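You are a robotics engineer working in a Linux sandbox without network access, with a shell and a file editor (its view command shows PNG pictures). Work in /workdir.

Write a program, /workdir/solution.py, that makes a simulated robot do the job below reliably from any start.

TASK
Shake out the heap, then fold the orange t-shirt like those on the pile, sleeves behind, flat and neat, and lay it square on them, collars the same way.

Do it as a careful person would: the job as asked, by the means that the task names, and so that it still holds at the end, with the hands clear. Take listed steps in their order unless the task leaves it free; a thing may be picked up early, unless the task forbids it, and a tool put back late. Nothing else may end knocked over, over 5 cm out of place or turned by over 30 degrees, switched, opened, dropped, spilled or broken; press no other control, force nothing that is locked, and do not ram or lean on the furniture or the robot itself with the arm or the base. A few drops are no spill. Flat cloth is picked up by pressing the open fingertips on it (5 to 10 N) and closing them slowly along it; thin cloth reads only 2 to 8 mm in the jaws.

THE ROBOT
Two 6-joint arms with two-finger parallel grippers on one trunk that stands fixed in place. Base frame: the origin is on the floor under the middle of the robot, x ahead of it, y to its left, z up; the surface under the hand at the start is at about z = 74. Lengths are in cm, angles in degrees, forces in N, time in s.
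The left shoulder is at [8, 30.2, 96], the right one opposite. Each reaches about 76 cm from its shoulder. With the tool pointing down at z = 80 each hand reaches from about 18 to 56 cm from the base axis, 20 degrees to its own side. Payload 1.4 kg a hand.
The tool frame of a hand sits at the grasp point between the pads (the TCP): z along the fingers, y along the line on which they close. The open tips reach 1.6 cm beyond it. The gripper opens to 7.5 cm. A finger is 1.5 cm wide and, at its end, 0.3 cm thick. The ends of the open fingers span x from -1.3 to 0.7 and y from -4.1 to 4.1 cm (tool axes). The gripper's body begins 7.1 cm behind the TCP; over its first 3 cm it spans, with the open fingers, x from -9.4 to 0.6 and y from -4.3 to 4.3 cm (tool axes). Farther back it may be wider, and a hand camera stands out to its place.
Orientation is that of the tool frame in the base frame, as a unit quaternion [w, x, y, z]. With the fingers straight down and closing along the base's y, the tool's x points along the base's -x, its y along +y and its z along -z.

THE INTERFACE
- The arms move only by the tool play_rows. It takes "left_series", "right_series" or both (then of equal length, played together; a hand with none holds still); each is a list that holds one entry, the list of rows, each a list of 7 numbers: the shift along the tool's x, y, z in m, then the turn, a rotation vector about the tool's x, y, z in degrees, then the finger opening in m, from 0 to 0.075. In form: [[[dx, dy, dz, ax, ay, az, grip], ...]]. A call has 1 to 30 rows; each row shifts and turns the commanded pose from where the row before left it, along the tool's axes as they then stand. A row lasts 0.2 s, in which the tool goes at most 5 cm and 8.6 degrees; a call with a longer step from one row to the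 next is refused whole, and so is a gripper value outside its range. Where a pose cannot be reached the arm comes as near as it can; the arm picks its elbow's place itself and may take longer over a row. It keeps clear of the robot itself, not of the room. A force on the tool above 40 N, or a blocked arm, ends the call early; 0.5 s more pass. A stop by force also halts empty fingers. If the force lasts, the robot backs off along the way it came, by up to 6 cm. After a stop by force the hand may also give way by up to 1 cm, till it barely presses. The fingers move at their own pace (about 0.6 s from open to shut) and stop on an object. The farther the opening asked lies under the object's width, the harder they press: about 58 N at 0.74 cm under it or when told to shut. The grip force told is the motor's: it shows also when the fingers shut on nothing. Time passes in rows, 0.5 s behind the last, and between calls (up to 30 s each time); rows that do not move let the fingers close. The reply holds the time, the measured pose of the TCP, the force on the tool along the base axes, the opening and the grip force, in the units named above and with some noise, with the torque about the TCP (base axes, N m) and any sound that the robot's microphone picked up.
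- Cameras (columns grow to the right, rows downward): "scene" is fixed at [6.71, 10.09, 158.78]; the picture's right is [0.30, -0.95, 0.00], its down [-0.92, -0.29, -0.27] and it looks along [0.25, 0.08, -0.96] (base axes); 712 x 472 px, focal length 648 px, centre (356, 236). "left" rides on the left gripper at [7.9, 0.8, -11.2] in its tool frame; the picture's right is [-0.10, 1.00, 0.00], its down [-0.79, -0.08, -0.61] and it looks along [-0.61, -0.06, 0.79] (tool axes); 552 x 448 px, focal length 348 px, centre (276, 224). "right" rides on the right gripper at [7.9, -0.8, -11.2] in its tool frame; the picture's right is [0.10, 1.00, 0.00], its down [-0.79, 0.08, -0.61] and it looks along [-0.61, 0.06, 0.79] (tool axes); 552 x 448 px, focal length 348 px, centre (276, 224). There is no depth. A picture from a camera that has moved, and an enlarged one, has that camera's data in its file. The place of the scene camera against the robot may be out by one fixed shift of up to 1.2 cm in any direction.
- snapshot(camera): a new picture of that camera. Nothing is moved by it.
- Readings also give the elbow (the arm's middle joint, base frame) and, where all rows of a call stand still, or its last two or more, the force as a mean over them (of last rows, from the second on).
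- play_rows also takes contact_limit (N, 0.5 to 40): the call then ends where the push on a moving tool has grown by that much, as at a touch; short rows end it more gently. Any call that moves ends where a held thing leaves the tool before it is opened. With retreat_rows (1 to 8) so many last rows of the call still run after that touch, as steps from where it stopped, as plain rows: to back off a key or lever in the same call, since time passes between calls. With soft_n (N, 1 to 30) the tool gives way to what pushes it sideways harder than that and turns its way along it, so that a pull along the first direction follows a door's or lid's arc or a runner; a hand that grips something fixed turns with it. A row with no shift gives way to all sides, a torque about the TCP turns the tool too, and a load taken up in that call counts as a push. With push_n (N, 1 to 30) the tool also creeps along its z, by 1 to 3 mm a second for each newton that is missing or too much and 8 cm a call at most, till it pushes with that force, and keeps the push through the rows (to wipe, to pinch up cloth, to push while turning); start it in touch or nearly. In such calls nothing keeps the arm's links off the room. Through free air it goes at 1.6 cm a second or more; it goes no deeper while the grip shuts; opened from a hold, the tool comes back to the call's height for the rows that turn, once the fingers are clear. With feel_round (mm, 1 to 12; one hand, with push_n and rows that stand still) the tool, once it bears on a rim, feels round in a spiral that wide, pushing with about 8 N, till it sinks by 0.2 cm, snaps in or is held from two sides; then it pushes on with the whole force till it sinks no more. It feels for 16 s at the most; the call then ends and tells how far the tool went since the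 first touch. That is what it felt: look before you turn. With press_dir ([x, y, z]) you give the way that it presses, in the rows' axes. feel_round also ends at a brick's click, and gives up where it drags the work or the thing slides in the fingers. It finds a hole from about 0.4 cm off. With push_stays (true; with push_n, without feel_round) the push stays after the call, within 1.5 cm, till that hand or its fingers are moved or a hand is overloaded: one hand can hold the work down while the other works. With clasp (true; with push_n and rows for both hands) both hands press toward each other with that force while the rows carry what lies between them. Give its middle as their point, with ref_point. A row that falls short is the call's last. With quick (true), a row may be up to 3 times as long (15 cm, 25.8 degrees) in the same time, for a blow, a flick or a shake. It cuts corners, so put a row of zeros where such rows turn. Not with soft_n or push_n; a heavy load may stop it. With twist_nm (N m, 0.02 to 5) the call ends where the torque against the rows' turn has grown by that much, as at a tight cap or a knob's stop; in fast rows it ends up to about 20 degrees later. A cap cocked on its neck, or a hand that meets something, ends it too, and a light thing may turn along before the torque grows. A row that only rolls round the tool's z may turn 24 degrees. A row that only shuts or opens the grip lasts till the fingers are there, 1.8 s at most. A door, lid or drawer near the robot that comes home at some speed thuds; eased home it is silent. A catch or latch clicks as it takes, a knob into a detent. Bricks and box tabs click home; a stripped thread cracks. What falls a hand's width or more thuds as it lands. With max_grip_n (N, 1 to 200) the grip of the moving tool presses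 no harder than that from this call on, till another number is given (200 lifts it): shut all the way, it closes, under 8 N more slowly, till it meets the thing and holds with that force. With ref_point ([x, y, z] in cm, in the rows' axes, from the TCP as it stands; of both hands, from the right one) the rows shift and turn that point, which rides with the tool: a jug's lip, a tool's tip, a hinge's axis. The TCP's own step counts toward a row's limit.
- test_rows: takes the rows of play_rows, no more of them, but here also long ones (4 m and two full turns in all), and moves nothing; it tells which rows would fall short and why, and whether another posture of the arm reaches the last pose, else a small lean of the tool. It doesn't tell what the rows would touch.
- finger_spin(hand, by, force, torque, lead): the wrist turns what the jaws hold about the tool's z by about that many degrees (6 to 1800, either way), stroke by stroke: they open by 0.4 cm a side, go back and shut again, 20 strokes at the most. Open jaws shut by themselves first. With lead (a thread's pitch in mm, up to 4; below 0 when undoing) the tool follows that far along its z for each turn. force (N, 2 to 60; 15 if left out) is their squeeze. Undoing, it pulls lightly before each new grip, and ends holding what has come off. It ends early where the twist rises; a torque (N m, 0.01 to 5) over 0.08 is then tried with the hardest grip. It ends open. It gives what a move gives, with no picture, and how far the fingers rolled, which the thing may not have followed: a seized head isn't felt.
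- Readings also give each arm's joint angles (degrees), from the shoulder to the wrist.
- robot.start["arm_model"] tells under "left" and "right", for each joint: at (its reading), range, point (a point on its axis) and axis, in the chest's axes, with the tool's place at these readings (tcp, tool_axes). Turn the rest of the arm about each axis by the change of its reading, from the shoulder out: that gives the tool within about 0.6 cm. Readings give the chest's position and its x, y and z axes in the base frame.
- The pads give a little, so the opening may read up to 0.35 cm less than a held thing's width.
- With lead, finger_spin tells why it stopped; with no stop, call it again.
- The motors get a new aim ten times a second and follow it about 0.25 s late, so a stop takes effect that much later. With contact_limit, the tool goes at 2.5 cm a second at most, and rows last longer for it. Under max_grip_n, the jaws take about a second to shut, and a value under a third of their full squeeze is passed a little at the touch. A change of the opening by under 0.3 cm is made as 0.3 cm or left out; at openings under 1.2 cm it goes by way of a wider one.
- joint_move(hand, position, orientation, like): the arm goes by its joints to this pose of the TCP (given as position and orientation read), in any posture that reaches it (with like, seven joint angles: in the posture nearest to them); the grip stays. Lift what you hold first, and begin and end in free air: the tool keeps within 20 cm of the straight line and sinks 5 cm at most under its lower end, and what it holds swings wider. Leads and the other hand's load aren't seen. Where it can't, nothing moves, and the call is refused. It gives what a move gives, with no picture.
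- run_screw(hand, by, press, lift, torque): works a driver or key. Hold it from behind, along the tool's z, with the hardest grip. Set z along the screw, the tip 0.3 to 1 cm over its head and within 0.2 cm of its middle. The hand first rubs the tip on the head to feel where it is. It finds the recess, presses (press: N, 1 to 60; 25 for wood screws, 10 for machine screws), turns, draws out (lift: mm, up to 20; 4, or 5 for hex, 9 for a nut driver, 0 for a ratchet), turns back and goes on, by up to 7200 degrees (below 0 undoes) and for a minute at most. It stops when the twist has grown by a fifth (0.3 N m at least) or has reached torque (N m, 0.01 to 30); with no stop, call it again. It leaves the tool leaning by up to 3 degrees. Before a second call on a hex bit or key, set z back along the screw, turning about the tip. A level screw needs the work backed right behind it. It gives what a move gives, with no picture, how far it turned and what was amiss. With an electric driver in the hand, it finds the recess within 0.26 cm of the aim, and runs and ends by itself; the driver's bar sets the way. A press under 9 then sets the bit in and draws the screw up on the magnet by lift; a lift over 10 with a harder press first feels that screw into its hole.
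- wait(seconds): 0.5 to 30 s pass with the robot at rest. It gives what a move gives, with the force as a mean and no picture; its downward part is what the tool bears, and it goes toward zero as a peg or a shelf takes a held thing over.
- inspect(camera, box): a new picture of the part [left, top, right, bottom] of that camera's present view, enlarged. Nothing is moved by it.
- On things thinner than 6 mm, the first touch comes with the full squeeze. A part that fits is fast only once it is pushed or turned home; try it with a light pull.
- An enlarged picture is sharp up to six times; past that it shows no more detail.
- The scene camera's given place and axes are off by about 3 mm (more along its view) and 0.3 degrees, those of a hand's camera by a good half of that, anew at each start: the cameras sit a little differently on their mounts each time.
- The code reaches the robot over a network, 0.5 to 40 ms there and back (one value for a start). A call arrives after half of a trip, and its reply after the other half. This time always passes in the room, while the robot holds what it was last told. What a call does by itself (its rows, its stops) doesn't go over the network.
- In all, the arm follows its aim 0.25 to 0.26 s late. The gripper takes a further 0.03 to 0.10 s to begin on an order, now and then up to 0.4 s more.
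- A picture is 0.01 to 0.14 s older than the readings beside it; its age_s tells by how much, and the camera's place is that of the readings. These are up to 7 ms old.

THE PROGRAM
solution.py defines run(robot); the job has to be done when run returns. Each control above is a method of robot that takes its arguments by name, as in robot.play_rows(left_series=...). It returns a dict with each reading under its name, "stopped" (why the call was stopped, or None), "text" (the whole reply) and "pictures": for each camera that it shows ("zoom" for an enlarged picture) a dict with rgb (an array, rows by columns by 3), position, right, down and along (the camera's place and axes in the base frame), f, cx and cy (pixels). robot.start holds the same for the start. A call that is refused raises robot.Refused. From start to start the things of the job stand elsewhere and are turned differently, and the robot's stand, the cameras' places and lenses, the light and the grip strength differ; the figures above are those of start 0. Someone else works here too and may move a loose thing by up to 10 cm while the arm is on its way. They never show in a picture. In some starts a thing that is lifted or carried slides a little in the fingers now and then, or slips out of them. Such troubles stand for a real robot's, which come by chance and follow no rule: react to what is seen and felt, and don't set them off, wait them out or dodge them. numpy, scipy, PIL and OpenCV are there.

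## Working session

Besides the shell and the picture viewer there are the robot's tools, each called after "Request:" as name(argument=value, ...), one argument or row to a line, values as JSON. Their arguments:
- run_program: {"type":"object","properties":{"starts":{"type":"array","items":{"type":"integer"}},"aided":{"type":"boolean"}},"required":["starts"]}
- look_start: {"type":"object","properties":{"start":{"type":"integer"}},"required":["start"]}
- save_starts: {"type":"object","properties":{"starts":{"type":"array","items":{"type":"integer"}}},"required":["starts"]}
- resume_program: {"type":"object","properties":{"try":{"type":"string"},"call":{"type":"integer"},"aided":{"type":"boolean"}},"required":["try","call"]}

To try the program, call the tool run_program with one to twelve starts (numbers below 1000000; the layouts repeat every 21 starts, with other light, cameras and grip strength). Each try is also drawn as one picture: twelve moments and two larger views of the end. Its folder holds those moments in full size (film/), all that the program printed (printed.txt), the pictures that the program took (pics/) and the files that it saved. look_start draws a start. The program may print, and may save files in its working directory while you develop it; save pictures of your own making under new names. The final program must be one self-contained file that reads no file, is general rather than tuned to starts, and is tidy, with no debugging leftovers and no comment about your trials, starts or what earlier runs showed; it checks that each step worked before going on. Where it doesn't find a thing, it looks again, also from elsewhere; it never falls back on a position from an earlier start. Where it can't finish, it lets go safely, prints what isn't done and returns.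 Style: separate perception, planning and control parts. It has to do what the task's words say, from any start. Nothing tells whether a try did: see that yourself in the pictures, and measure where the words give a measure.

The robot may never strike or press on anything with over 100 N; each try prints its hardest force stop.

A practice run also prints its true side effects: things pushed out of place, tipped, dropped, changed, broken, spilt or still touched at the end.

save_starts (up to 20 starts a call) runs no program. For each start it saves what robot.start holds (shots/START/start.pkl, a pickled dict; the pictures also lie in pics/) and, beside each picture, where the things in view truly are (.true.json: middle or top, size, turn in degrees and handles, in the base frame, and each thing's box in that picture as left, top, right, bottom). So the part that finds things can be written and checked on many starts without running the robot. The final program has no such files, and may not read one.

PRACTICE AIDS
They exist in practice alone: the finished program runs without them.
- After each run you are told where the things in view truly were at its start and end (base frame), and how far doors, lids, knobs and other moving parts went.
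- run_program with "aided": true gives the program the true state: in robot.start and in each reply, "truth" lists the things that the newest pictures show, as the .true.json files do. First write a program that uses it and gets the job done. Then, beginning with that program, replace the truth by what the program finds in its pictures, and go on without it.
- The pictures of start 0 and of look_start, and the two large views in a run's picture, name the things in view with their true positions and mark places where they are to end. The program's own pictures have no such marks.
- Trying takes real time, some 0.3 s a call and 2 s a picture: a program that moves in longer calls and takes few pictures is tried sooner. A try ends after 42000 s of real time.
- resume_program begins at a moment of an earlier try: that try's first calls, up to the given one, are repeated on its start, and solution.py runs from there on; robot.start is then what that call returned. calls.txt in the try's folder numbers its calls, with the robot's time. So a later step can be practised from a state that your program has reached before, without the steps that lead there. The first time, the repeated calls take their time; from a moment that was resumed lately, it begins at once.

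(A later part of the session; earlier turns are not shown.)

View /workdir/tmp/m.png

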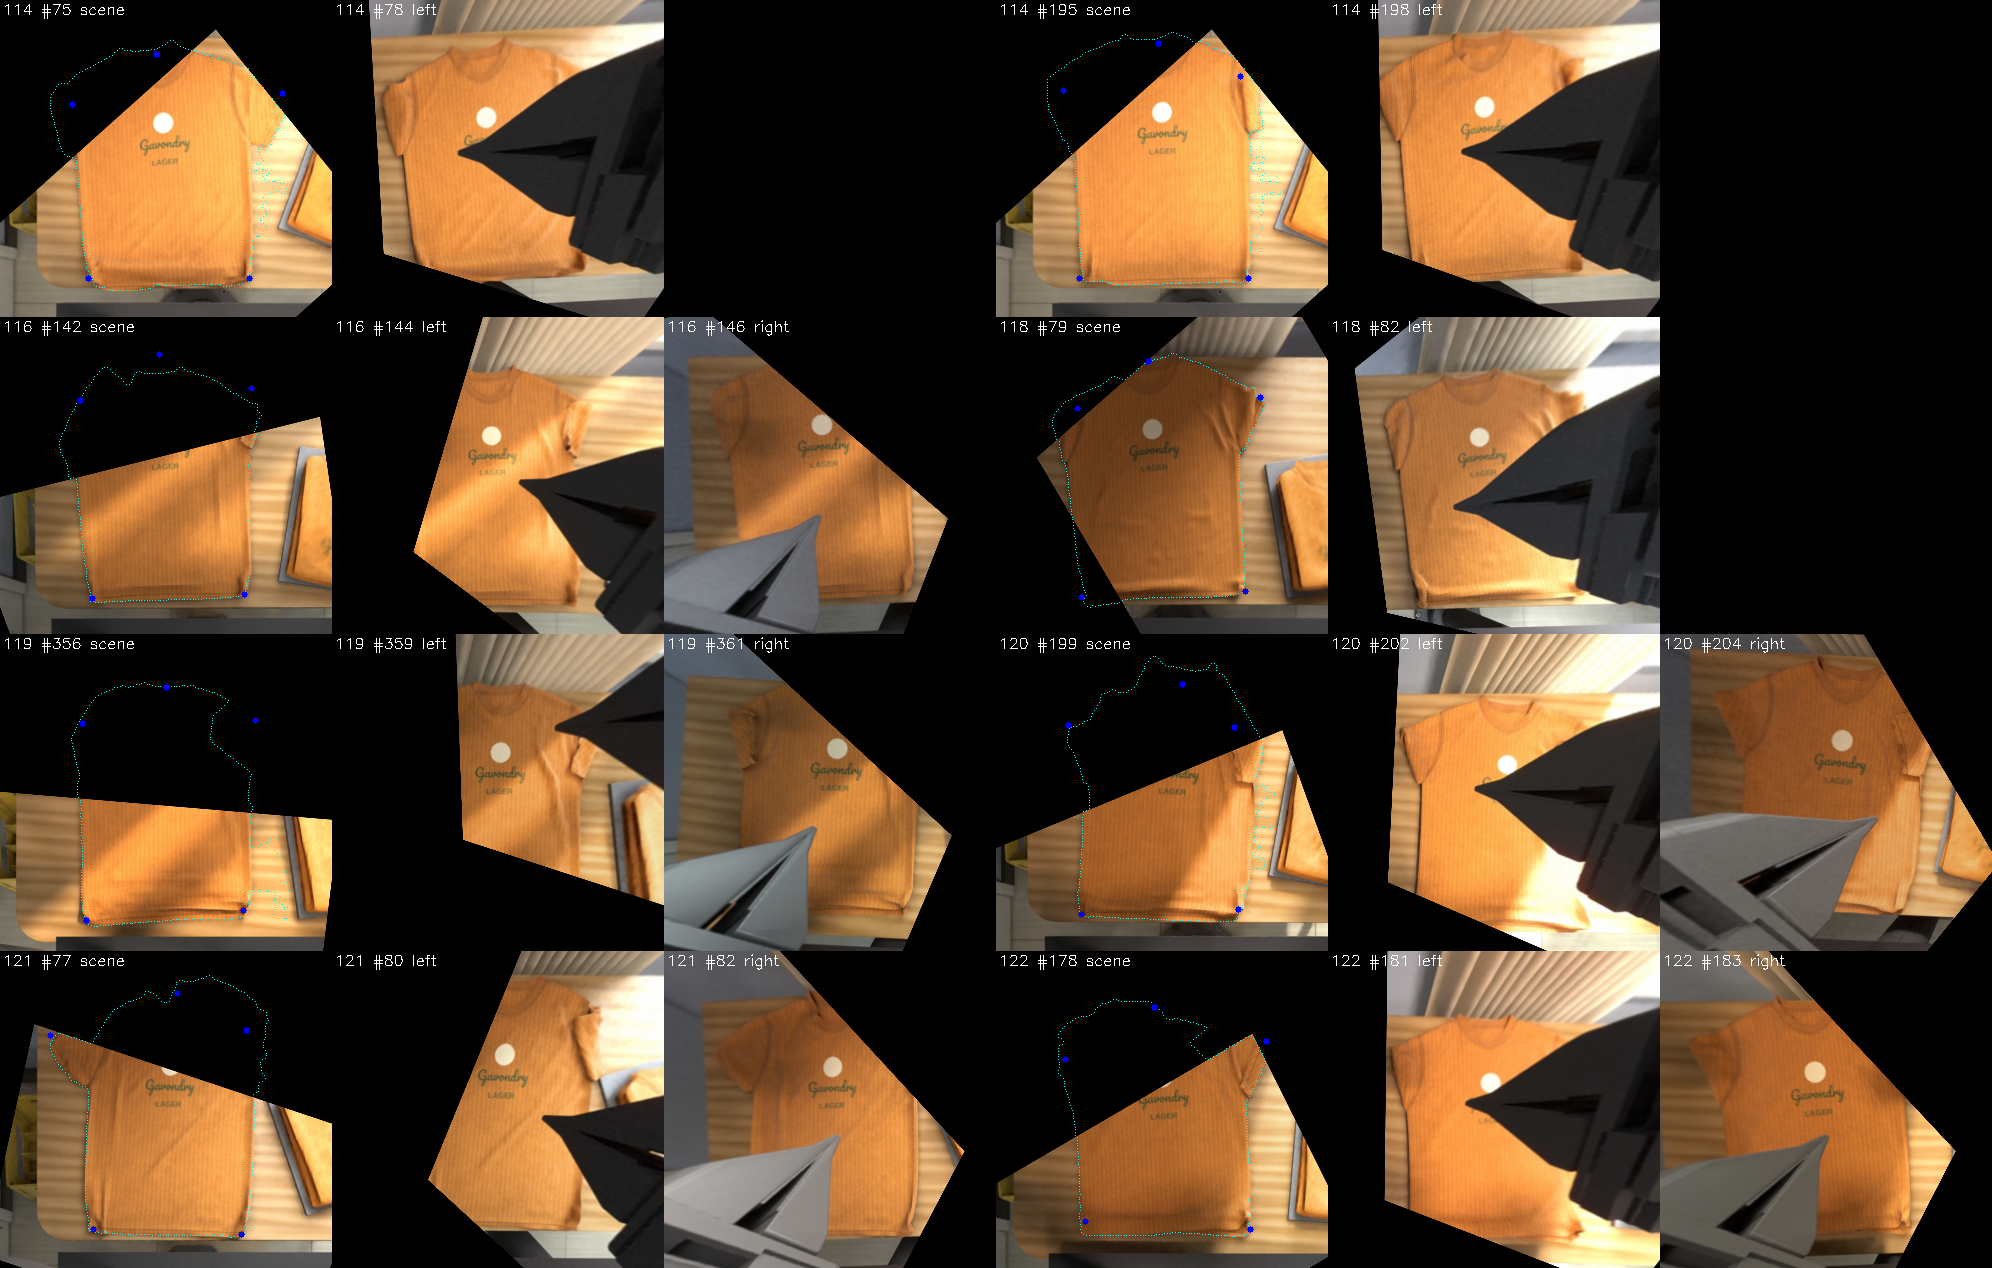

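```bash
cd /workdir; cat src/a_head.py; cat src/f_task.py
```

```text
"""Shake out a heaped t-shirt, fold it like those on the pile and lay it on them.

Lengths are in cm, angles in degrees and forces in N, all in the robot's base frame.
"""
from collections import namedtuple
from copy import copy

import cv2
import numpy as np
from scipy import ndimage
from scipy.optimize import least_squares, minimize
from scipy.spatial.transform import Rotation

LEFT, RIGHT = "left", "right"
SIDES = (LEFT, RIGHT)
SIGN = {LEFT: 1.0, RIGHT: -1.0}
OTHER = {LEFT: RIGHT, RIGHT: LEFT}
UP = np.array([0.0, 0.0, 1.0])

TABLE = 74.0
TABLE_LEFT = 50.0  # the table reaches at least this far to the left
BOARD_SIZE = np.array([38.0, 31.0])
BOARD_TOP = 75.0
FOLDED_SIZE = np.array([37.2, 28.6])
PILE_TOP = 78.9
HEM_WIDTH = 46.4
HEM_TO_DOT = 46.7


class Trouble(Exception):
    """A step did not work out."""


def vec(*values):
    return np.array(values, float)


def wrap(angle):
    return (angle + 180) % 360 - 180


def norm(v):
    return np.linalg.norm(v, axis=-1)


def unit(v):
    return v / np.maximum(norm(v), 1e-9)[..., None]


def bearing(v):
    return np.degrees(np.arctan2(v[..., 1], v[..., 0]))


def towards(angle):
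    return vec(np.cos(np.radians(angle)), np.sin(np.radians(angle)))


def turned(v, angle):
    return (turn(2, angle)[..., :2, :2] @ v[..., None])[..., 0]


def at_height(spots, height):
    spots = np.asarray(spots, float)[..., :2]
    return np.concatenate([spots, np.full(spots.shape[:-1] + (1,), height)], -1)


def turn(axis, angle):
    """Rotation matrices about a coordinate axis."""
    a = np.radians(np.asarray(angle, float))
    i, j = (axis + 1) % 3, (axis + 2) % 3
    m = np.zeros(a.shape + (3, 3))
    m[..., axis, axis] = 1
    m[..., i, i] = m[..., j, j] = np.cos(a)
    m[..., j, i], m[..., i, j] = np.sin(a), -np.sin(a)
    return m


def angle_between(a, b):
    return np.degrees(np.arccos(np.clip(((a * b).sum((-1, -2)) - 1) / 2, -1, 1)))


class Place(namedtuple("Place", "origin heading")):
    """A frame on the table top: u runs along the heading, v to its left."""

    @property
    def axes(self):
        return np.stack([towards(self.heading), towards(self.heading + 90)])

    def spot(self, u, v=0.0):
        return self.origin + vec(u, v) @ self.axes

    def local(self, spots):
        return (np.asarray(spots)[..., :2] - self.origin) @ self.axes.T

    def moved(self, u=0.0, v=0.0, angle=0.0):
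        return Place(self.spot(u, v), self.heading + angle)

    def grid(self, size, count):
        """Spots all over a rectangle of this size round the origin."""
        parts = np.linspace(-0.5, 0.5, count)
        return np.array([self.spot(u * size[0], v * size[1]) for u in parts for v in parts])

    def outside(self, spots, size):
        """Signed distance from a rectangle of this size round the origin."""
        return (np.abs(self.local(spots)) - np.asarray(size) / 2).max(-1)
# ------------------------------------------------------------------ the job

TIME_ALLOWED = 1500.0  # after this the shirt is not shaken out anew
TIME_FOR_A_GO = 400.0
MIDDLE = 16.0  # the y along which the shirt is spread out
FARTHEST_LEFT = 64.0  # for the left hand, when it lays the shirt away from the robot
BENCH = Place(vec(37, 35.5), -38.0)  # where it lies between its two folds
DOT_TO_FOLD = 15.6
DOT_TO_COLLAR = 20.8
DOT_ON_PILE = vec(-2.9, 0.0)
LAY_DRIFT = vec(-1.2, -0.4, 0.5)  # how far the shirt lands shifted and turned from where it is aimed
PACKET_TOP = PILE_TOP + 3.0
SIDE_HOLDS = {LEFT: vec(1.5, -15.0), RIGHT: vec(26.0, -13.7)}  # where the hands take the side fold, from the cross fold's middle
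SIDE_MIDDLE = sum(SIDE_HOLDS.values()) / 2
# Ways of the hands, as (distance along the lay, height[, forward tilt[, turn[, shift to the left]]]).
WHIP = [(45.5, 143.5), (34.5, 144.5), (30.5, 149.5), (42.5, 146.5), (53.5, 137.5), (66.5, 135.5), (61.5, 145), (62.5, 143),
        (62.5, 128.5), (57, 117), (48.5, 106), (40, 96)]
CROSS_LAY = [(37.5, 108.5), (30, 103.5), (2, 81, 15), (-1, 77.3, 25)]
SIDE_LAY_STARTS = [(-10, 127), (-10, 124), (-7, 124), (-4, 124), (-1, 123)]
SIDE_DRAG = [(6, 108, 0, 0, -1.5), (27.2, 104.5, 0, -9.5, -1.2), (14, 106, 0, -1, -1.6)]
SIDE_LAY = [(-10.1, 86, 20), (-13.1, 82.2, 30)]
PATS = [(7, -11), (-16, -10.5), (-16, 10.5)]  # where on the pile the folds tend to stand up


class Job:
    def __init__(self, robot):
        self.arms = Arms(robot)
        self.eyes = Eyes(robot, self.arms)
        self.pile = self.home = self.edge = None
        self.pile_moved, self.on_pile, self.top_dot = False, False, DOT_ON_PILE

    # ---- looking and pinching

    def park(self, sides=SIDES):
        goals = {side: parked(side) for side in sides if norm(self.arms.command[side][0] - parked(side)[0]) > 1}
        if goals:
            self.arms.travel(goals, 0.045)
        for side in sides:
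            self.arms.anchor(side)

    def doubts(self, outline, place, size):
        """The parts of an outline's rim, on a rectangle of the table, beyond which the cloth may go on unseen."""
        rim = outline.rim[~outline.by_table]
        rim = rim[(place.outside(rim, size) < 0) & (rim[:, 0] > self.edge + 2.5) & (rim[:, 1] < TABLE_LEFT)
                  & (self.pile.outside(rim, BOARD_SIZE) > 5)]
        return rim if len(rim) * CELL > 3 else rim[:0]

    def survey(self, place, size, sides=SIDES, height=TABLE + 0.6):
        """The shirt's outline; these free hands look at what the fixed camera misses of it on a rectangle."""
        self.park(sides)
        views, spots = self.eyes.look("scene"), place.grid(size, 10)
        spots = spots[(spots[:, 0] > self.edge + 1) & (spots[:, 1] < TABLE_LEFT)]
        for side in sides:
            try:
                outline = Outline(views, self.pile, height)
                if not len(self.doubts(outline, place, size)):
                    return outline
            except Trouble:
                pass
            closer = self.eyes.look_at(side, spots, unseen(views, spots))
            error = hand_error(closer[0], views, place.origin, 34)
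            note("aligned", side, *error)
            views = views + [view.moved(*error) for view in closer]
        return Outline(views, self.pile, height)

    def find_print(self, views, near, height, side):
        """The disc on a shirt's chest: as these views show it, else as this hand sees it from just above."""
        dot = find_dot(views, near, height)
        return find_dot(self.eyes.look_down(side, at_height(near, height)), near, height) if dot is None else dot

    def pinch(self, pinches, views, opening=0.045, thickness=0.0):
        """Pinch places found in these views, each hand steered by its own camera; too thin a grip is tried again, deeper inside."""
        self.park([side for side in SIDES if side not in pinches and not self.arms.holds(side)])
        for least in (thickness, 0.0):
            pinches = {side: pinch._replace(spot=np.maximum(pinch.spot, (self.edge + 1.5, -np.inf))) for side, pinch in pinches.items()}
            poses, steered = plan_pinches(pinches, self.arms.command, self.pile), {}
            self.arms.hover(poses, opening)
            for side, pinch in pinches.items():
                _, shift = hand_error(self.eyes.glance(side), views, pinch.spot, 13)
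                note("hover", side, pinch, shift)
                steered[side] = pinch._replace(spot=pinch.spot - shift * min(1, 2.5 / (norm(shift) + 1e-6)), yaw=yaw_of(poses[side][1]))
            self.arms.press_and_close(plan_pinches(steered, self.arms.command, self.pile))
            pinches = {side: pinch._replace(spot=pinch.spot + pinch.deeper, height=pinch.height - 0.3)
                       for side, pinch in pinches.items() if not self.arms.holds(side) or self.arms.gap(side) < least}
            if not pinches:
                return
            self.arms.let_go(pinches)
        raise Trouble("the fingers caught no cloth")

    # ---- the pile

    def fit_pile(self, guess):
        """Look over the pile, and again from elsewhere as long as it isn't seen well; gives its place and the views."""
        self.park()
        views = self.eyes.look("scene")
        self.edge = self.edge or near_edge(views)
        searched = [guess or Place(shoulder(RIGHT)[:2] + 40 * towards(heading), 0.0) for heading in (-5, -55, 40)]
        place = searched.pop(0)
        for look in range(6):
            spots = place.grid(FOLDED_SIZE + 4, 7)
            views += self.eyes.look_at(RIGHT, spots, unseen(views, spots))
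            pile, quality = find_pile(views, guess, search=not guess or look > 0)
            note("pile", pile, quality)
            if quality > 0.5 - 0.025 * look:
                return pile, views
            place = pile if quality > 0.25 and look % 2 == 0 or not searched else searched.pop(0)
        raise Trouble("the pile was not found")

    def find_top_dot(self, pile, views):
        """The disc on the pile's top shirt; a hand's view from afar is too rough for this."""
        return self.find_print([view for view in views if view.hand is None], pile.spot(*DOT_ON_PILE),
                               PACKET_TOP if self.on_pile else PILE_TOP, RIGHT)

    def locate_pile(self, guess):
        """Find the pile's heading by its rim and its exact place by the disc on top."""
        self.pile, views = self.fit_pile(guess)
        dot = self.find_top_dot(self.pile, views)
        note("top dot", None if dot is None else self.pile.local(dot))
        if dot is not None and norm(self.pile.local(dot) - self.top_dot) < 4.5:
            self.pile = Place(dot, self.pile.heading).moved(*-self.top_dot)

    def move_pile(self, misfit, bench=None):
        """Slide the pile about as long as that makes its place fit better; gives the misfit that is left."""
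        idle, stuck = 0, []
        for _ in range(5):
            before, push = self.pile, plan_push(self.pile, misfit, bench, stuck)
            if push is None or idle > 1:
                break
            expected = Place(*after_push(before.origin, before.heading, push))
            note("push", push, expected, misfit(*expected))
            try:
                self.arms.push_pile(before, push)
            except Trouble as trouble:
                note("TROUBLE push", trouble)
                expected = before
                stuck.append(push)
            self.locate_pile(expected)
            idle += norm(self.pile.origin - before.origin) < 0.2 * norm(expected.origin - before.origin) + 0.4
        return misfit(*self.pile)

    def restore_pile(self):
        """Slide the pile back to where it stood."""
        if self.pile_moved:
            self.locate_pile(self.pile)
            self.move_pile(lambda origin, heading: (norm(origin - self.home.origin) / 1.3) ** 2
                           + (wrap(heading - self.home.heading) / 8.5) ** 2)
            self.pile_moved = norm(self.pile.origin - self.home.origin) > 3.5

    def clear_pile(self):
        """Take a badly laid shirt off the pile."""
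        if self.on_pile:
            self.park()
            self.on_pile, self.top_dot = False, DOT_ON_PILE
            self.pinch({LEFT: Pinch(self.pile.spot(-10, 4), 4 * self.pile.axes[0], self.pile.heading + 90, height=PILE_TOP)},
                       self.eyes.look("scene"))
            self.arms.carry(way(LEFT, at_height(self.pile.spot(-10, 8), 125)))
            self.put_down()

    # ---- shaking out

    def take_tips(self, outline, tips):
        """Pinch the cloth just inside a point of its rim, with each hand named."""
        inward = {side: outline.inward(tip) for side, tip in tips.items()}
        self.pinch({side: Pinch(tip + 2.2 * inward[side], 1.8 * inward[side], bearing(inward[side])) for side, tip in tips.items()},
                   outline.views)

    def pick_up(self):
        """Take the shirt by its rim, wherever that is within easy reach; gives the hand that holds it."""
        self.park()
        try:
            outline = Outline(self.eyes.look("scene"), self.pile, TABLE + 1.5)
        except Trouble:
            outline = self.survey(Place(vec(48, MIDDLE), 0.0), (50, 64), height=TABLE + 1.5)
        costs = {side: np.maximum(radius_of(side, outline.rim) - 48, 0) + 2 * np.maximum(self.edge + 11 - outline.rim[:, 0], 0)
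                 + 3 * np.maximum(8 - self.pile.outside(outline.rim, BOARD_SIZE), 0) + 0.1 * norm(outline.rim - vec(38, 0))
                 + 5 * ~outline.by_table + 3 * (side == LEFT) for side in SIDES}
        side = min(SIDES, key=lambda side: costs[side].min())
        self.take_tips(outline, {side: outline.rim[costs[side].argmin()]})
        return side

    def leave_to(self, keeper):
        """Leave the shirt to one hand, and take the other away."""
        other = OTHER[keeper]
        if self.arms.holds(other):
            self.arms.carry({**way(keeper, vec(36, 10 + 8 * SIGN[keeper], 112)), **way(other, vec(38, 10 + 22 * SIGN[other], 104))}, speed=6)
        self.arms.let_go([other])
        self.park([other])

    def shake(self, side):
        """Shake the shirt out as it hangs from one hand."""
        top = vec(36, 10 - 4 * SIGN[side], 146)
        self.arms.carry(way(side, self.arms.command[side][0] + 15 * UP, top), speed=8)
        self.arms.whip(way(side, top - 9 * UP, top, top - 9 * UP, top, top))

    def take_tail(self, holder, length):
        """Shake the shirt, trail it over the table and take its lowest point with the other hand."""
        taker, trail = OTHER[holder], Place(vec(max(35, self.edge + 13), 8), 78 * SIGN[holder])
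        self.shake(holder)
        for _ in range(3):
            reach = min(40, length - 18)
            self.arms.carry(way(holder, at_height(trail.spot(-12), min(146, TABLE + length + 12)),
                                at_height(trail.spot(reach), TABLE + max(15, length - reach - 6))), speed=6)
            outline = self.survey(trail.moved(-12), (30, 26), [taker])
            tip = outline.tip(-trail.axes[0])
            note("tail", tip)
            if radius_of(taker, tip) < PINCH_REACH - 2 and self.pile.outside(tip, BOARD_SIZE) > 4:
                return self.take_tips(outline, {taker: tip})
            length = np.clip(length - trail.local(tip)[0], 35, 90)
        raise Trouble("the shirt's end did not come within reach")

    def hang(self):
        """Lift the shirt between the hands and stretch it; gives its ridge."""
        place, ridge = Place(vec(32, MIDDLE), 0.0), Ridge(np.clip(self.arms.span() - 3, 32, 58) / 2)
        self.arms.carry(ridge.way(place, [(3, 112), (0, 138)]), speed=6)
        return self.arms.tauten(ridge, place, 138)

    def lay_away(self, ridge, middle):
        """Lay the hanging shirt down with its lowest edge toward the robot, still holding it; gives how it hung."""
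        place, ridge = Place(vec(max(31, self.edge + 9), middle), 0.0), ridge.wider(-0.8)
        far, depth = 69 - place.origin[0], np.interp(2 * ridge.half, (45, 60, 70, 75), (66, 58, 51, 46))
        for allowed in (13, 21):
            self.arms.carry(ridge.way(place, [(-1, min(146, TABLE + depth + 9))]), rest=3)
            self.arms.carry(ridge.way(place, [(1, TABLE + depth), (far - 3, TABLE + max(10, depth - 0.9 * (far - 4))), (far, 84)]))
            try:
                outline = Outline(self.eyes.look("scene"), self.pile)
                landed = place.local(outline.tip(vec(-1, 0)))[0]
            except Trouble:
                landed = 28
            note("landed", landed)
            if -7 < landed < allowed:
                return Drape(outline, place.spot(depth), self.arms.span())
            depth = np.clip(depth - landed + 2, 24, 66)
        raise Trouble("the shirt's lower edge did not come within reach")

    def take_hem(self, drape):
        """Let go of the laid shirt's shoulders and pinch both ends of its hem."""
        self.arms.let_go()
        outline = self.survey(Place(drape.spot(vec(4, 0)), 0.0), (24, 62))
        corners = outline.hem()
        if not corners:
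            raise Trouble("the hem does not lie straight")
        place = Place(np.mean(corners, 0), bearing(corners[0] - corners[1]) - 90)
        self.pinch({side: Pinch(corner + vec(2.0, -1.5 * SIGN[side]) @ place.axes, vec(1.4, -1.4 * SIGN[side]) @ place.axes,
                                place.heading + 90, 40, place.heading) for side, corner in zip(SIDES, corners)}, outline.views)

    def take_sleeve(self, drape, side):
        """Let go of the laid shirt with this hand and pinch the tip of its sleeve."""
        spot, root = drape.spot(SLEEVE_TIPS[side] - [(0, 0), (1, 5 * SIGN[side])])
        self.arms.let_go([side])
        outline = self.survey(Place(spot, 0.0), (14, 14), [side])
        self.take_tips(outline, {side: outline.tip(unit(spot - root), spot)})

    def move_on(self, ridge, middle):
        """Lay the shirt down and take its hem if it hung by the shoulders, else a sleeve; gives the hands that did, if any."""
        for relaid in (False, True):
            drape = self.lay_away(ridge, middle)
            side, corners = (RIGHT, HEM_ENDS) if drape.by_shoulders else (next_sleeve(drape), SLEEVE_TIPS)
            if side is None:
                return ()
            shift = shift_for_pinch(side, drape.spot(corners[side]), self.pile)
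            note("sleeve", side, drape.spot(corners[side]), shift)
            if abs(shift) < 3 or relaid:
                break
            middle = min(middle + shift + 2 * np.sign(shift), FARTHEST_LEFT - ridge.half)
        if drape.by_shoulders:
            self.take_hem(drape)
            return SIDES
        self.take_sleeve(drape, side)
        return (side,)

    def find_hem(self):
        """Shake the shirt out, go on to both sleeves and from there to both ends of the hem; gives that ridge."""
        failures, grips = 0, [(LEFT,)]
        while self.arms.clock() < TIME_ALLOWED:
            holders = self.arms.holders()
            try:
                if not holders:
                    first = self.pick_up()
                    self.take_tail(first, 60)
                    self.leave_to(OTHER[first])
                elif len(holders) == 1:
                    self.take_tail(holders[0], 76)
                    grips = [(OTHER[holders[0]],)]
                else:
                    ridge, newest = self.hang(), grips[-1]
                    if newest == SIDES and -10 < 2 * ridge.half - HEM_WIDTH < 1.5:
                        return ridge
                    promising = newest != SIDES and 2 * ridge.half > HEM_WIDTH and len(grips) < 5
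                    # At first a sleeve tends to lie far to the right, by the pile.
                    grips.append(self.move_on(ridge, MIDDLE + (8 if len(grips) == 1 else 3)) if promising else ())
                    if not grips[-1]:
                        self.leave_to(newest[0])
                failures = 0
            except Trouble as trouble:
                note("TROUBLE hem", trouble)
                failures, holders = failures + 1, self.arms.holders()
                if failures > 5:
                    break
                self.leave_to(holders[0]) if holders and failures < 2 else self.put_down()
        raise Trouble("the hem was not found")

    def fling(self, ridge):
        """Whip the shirt out by its hem and let it land flat, collar away; gives the place of its hem."""
        place, hem = Place(vec(0, MIDDLE), 0.0), max(24, self.edge + 1)
        self.arms.carry(ridge.wider(0.6).way(place, [(57.5, 147)]), rest=3)
        self.arms.whip(ridge.wider(0.6).way(place, WHIP))
        self.arms.carry(ridge.way(place, [(hem + 3, 80), (hem, 77.3)]), speed=3.5)
        self.arms.let_go()
        return place.moved(hem - 1.5)

    def spread(self):
        """Get the shirt to lie flat and face up; gives the line along which to fold it across, its width and the views."""
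        for _ in range(6):
            ridge = self.find_hem()
            try:
                place = self.fling(ridge)
                outline = self.survey(place.moved(26), (52, 54))
                body, width = outline.body(place)
                dot = self.find_print(outline.views, body.spot(44), TABLE + 0.4, LEFT)
                note("spread", body, width, None if dot is None else body.local(dot))
                if width and dot is not None and (np.abs(body.local(dot) - (HEM_TO_DOT, 0)) < (3, 4.5)).all():
                    # Shade beside the shirt can pass for cloth; the print tells on which side.
                    (u, v), spare = body.local(dot), max(0, width - HEM_WIDTH - 0.8) / 2
                    return body.moved(u - DOT_TO_FOLD, np.clip(v, -spare, spare)), width - 2 * spare, outline.views
                # The left hand ends up with the corner that it starts from, so the right one turns the shirt over.
                sign = -1 if dot is None else 1
                self.take_tips(outline, {LEFT: outline.tip(unit(vec(-1, sign)), place.spot(0, ridge.half * sign))})
            except Trouble as trouble:
                note("TROUBLE spread", trouble)
                self.put_down()
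        raise Trouble("the shirt would not lie flat")

    # ---- folding

    def fold_across(self, line, width, views):
        """Lift the shirt by its side seams on this line, and lay it on the bench with its lower half underneath."""
        self.pinch({side: Pinch(line.spot(0, (width / 2 - 2.2) * sign), -1.3 * sign * line.axes[1], line.heading, 30, line.heading + 80)
                    for side, sign in SIGN.items()}, views)
        ridge = self.arms.ridge(line.heading)
        taut = ridge.wider(2.8 + 0.6 * max(0, HEM_WIDTH - width))
        note("ridge", ridge)
        self.arms.carry(ridge.wider(-1).way(line, [(0, 84), (2, 104)]))
        self.arms.carry(ridge.wider(-1).way(BENCH, [(26, 116)]))
        self.arms.carry(taut.way(BENCH, [(39, 112)]), speed=2.5, rest=2)
        self.arms.carry(taut.way(BENCH, CROSS_LAY), speed=3.5)
        self.arms.let_go()

    def locate_top(self):
        """If the shirt lies well on the bench: its frame at the middle of the fold, how much too long it is, and the views."""
        outline = self.survey(BENCH.moved(14, -4), (44, 44))
        fold, length, right, left = outline.top_half(BENCH)
        dot = self.find_print(outline.views, fold.spot(DOT_TO_FOLD), TABLE + 0.8, LEFT)
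        if dot is None:
            raise Trouble("the print does not show on the folded shirt")
        heading = knit_heading(outline.views[0], Place(dot, fold.heading), TABLE + 0.8) or fold.heading
        u, v = fold.local(dot)
        note("half", fold, length, right - v, left - v, heading, u, v)
        longer = u + DOT_TO_COLLAR - FOLDED_SIZE[0]
        if (abs(longer) > 2.4 or abs(length - FOLDED_SIZE[0]) > 4 or abs(heading - fold.heading) > 6
                or min(v - right, left - v) < FOLDED_SIZE[1] / 2 + 3):
            raise Trouble("the fold across is not neat")
        return Place(dot, heading).moved(-u), longer, outline.views

    def take_side_line(self, top, views):
        """Pinch all layers at both ends of the line along which the right side is to be folded, and lift them."""
        # Beyond the right hand the fold follows its jaws, so they point a little toward the collar.
        self.pinch({side: Pinch(top.spot(*SIDE_HOLDS[side]), deeper * top.axes[0], top.heading + closing, slack, top.heading)
                    for side, deeper, closing, slack in ((LEFT, 0.3, 90, 25), (RIGHT, -1.0, 100, 8))}, views, opening=0.07, thickness=0.45)
        line = top.moved(*SIDE_MIDDLE, 90)
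        ridge = self.arms.ridge(line.heading)
        note("ridge", ridge)
        self.arms.carry(ridge.wider(-0.5).way(line, [(0, 84), (4, 100), (6, 124)]), speed=3.5)
        return ridge

    def lay_error(self):
        """How far the laid shirt is shifted and turned on the pile, if the fixed camera shows its print."""
        views, wanted = self.eyes.look("scene"), self.pile.spot(*self.top_dot)
        dot = find_dot(views, wanted, PACKET_TOP)
        if dot is None:
            return np.zeros(3)
        heading = knit_heading(views[0], Place(dot, self.pile.heading), PACKET_TOP) or self.pile.heading
        return vec(*self.pile.local(dot) - self.top_dot, heading - self.pile.heading)

    def lay_on_pile(self, top, longer, views):
        """Lay the shirt on the pile, to the left and back, so that both sides end up behind it; lay it anew till it is square."""
        ridge = self.take_side_line(top, views)
        half = (FOLDED_SIZE[0] + longer) / 2
        aim = self.pile.moved(*vec(SIDE_MIDDLE[0] - half, 0, 0) - LAY_DRIFT)
        self.arms.carry(ridge.way(aim.moved(angle=90), [(6, 127)]), speed=3.5)
        taut = ridge.wider(3.5)
        self.on_pile, self.top_dot = True, vec(half - DOT_TO_COLLAR, 0)
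        # A fold that is laid again comes out wider, so the shirt is then dragged less far.
        for tries_left, short in ((2, 0.0), (1, 1.3), (0, 1.8)):
            place = aim.moved(angle=90)
            self.arms.carry(taut.way(place, [taut.within_reach(place, SIDE_LAY_STARTS)]), speed=2.5, rest=3)
            self.arms.carry(taut.way(place, [(u - short, *rest) for u, *rest in SIDE_DRAG] + SIDE_LAY), speed=2.5)
            error = self.lay_error()
            note("laid", error)
            if not tries_left or (np.abs(error) < (1.8, 1.8, 8.5)).all():
                break
            aim = aim.moved(*-vec(0.8, 0.6, 0.5) * np.clip(error, (-4, -4, -10), (4, 4, 10)))
            self.arms.carry(ridge.wider(2).way(place, [SIDE_LAY[0], (3, 104), (2, 122)]), speed=4)
        self.arms.let_go()

    def pat_down(self):
        """Press the laid shirt's folds flat."""
        self.park([LEFT])
        for u, v in PATS:
            touch = Pinch(self.pile.spot(u, v), None, self.pile.heading + 90, 15, height=PILE_TOP - 0.6)
            self.arms.pat(RIGHT, *plan_pinches({RIGHT: touch}, self.arms.command, self.pile)[RIGHT])

    def check_packet(self, slack):
        """Make sure that the shirt lies square on the pile, print up, with nothing hanging over."""
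        self.park()
        fixed, spots = self.eyes.look("scene"), self.pile.grid(FOLDED_SIZE + 6, 7)
        closer = self.eyes.look_at(RIGHT, spots, unseen(fixed, spots))
        dot, wanted = self.find_top_dot(self.pile, fixed), self.top_dot
        self.top_dot = vec(np.inf, 0) if dot is None else self.pile.local(dot)
        faults = vec(*np.abs(self.top_dot - wanted), overhang(fixed, self.pile), overhang(closer, fit_pile(closer, self.pile)))
        note("packet", self.top_dot - wanted, faults[2:])
        if (faults > vec(2.2, 2.0, 2.7, 5.0) + slack).any():
            raise Trouble("the shirt does not lie square on the pile")

    def put_down(self):
        """Lay whatever the hands hold in the middle of the table, and let it go."""
        holders, place = self.arms.holders(), Place(vec(44, MIDDLE + 10), 0.0)
        try:
            if len(holders) == 1:
                self.leave_to(holders[0])
            if holders:
                self.on_pile, self.top_dot = False, DOT_ON_PILE
                ways = Ridge(13).way(place, [(0, 132), (0, 86)])
                self.arms.carry({side: ways[side] for side in holders})
        finally:
            self.arms.let_go()
            self.park()

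    def fold(self, slack):
        """One go at folding the shirt and laying it on the pile; the slack widens what passes as square."""
        if self.pile is None:
            self.pile, _ = self.fit_pile(None)
        self.put_down()
        self.clear_pile()
        self.restore_pile()
        self.fold_across(*self.spread())
        top, _, _ = self.locate_top()
        self.locate_pile(self.pile)
        self.home, self.pile_moved = self.home or self.pile, True
        if self.move_pile(lambda origin, heading: lay_strain(origin, heading, top), top) > 20:
            raise Trouble("the pile could not be brought within reach of both hands")
        self.lay_on_pile(*self.locate_top())
        self.pat_down()
        self.check_packet(slack)

    def tidy_up(self):
        """Leave the pile where it stood and the hands empty and clear."""
        for step in (self.put_down, self.restore_pile, self.restore_pile, self.park):
            try:
                step()
            except Trouble as trouble:
                print("While tidying up:", trouble)
        if self.pile_moved:
            print("Not done: the pile is not back in its place")


def run(robot):
    job, done = Job(robot), False
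    for slack in (0.0, 0.3, 0.6, 0.8, 1.0):
        try:
            job.fold(slack)
            done = True
        except Trouble as trouble:
            print("This go failed:", trouble)
            note("TROUBLE job", trouble)
        if done or job.arms.clock() > TIME_ALLOWED - TIME_FOR_A_GO:
            break
    if not done:
        print("Not done: the shirt does not lie neatly folded on the pile")
    job.tidy_up()
```

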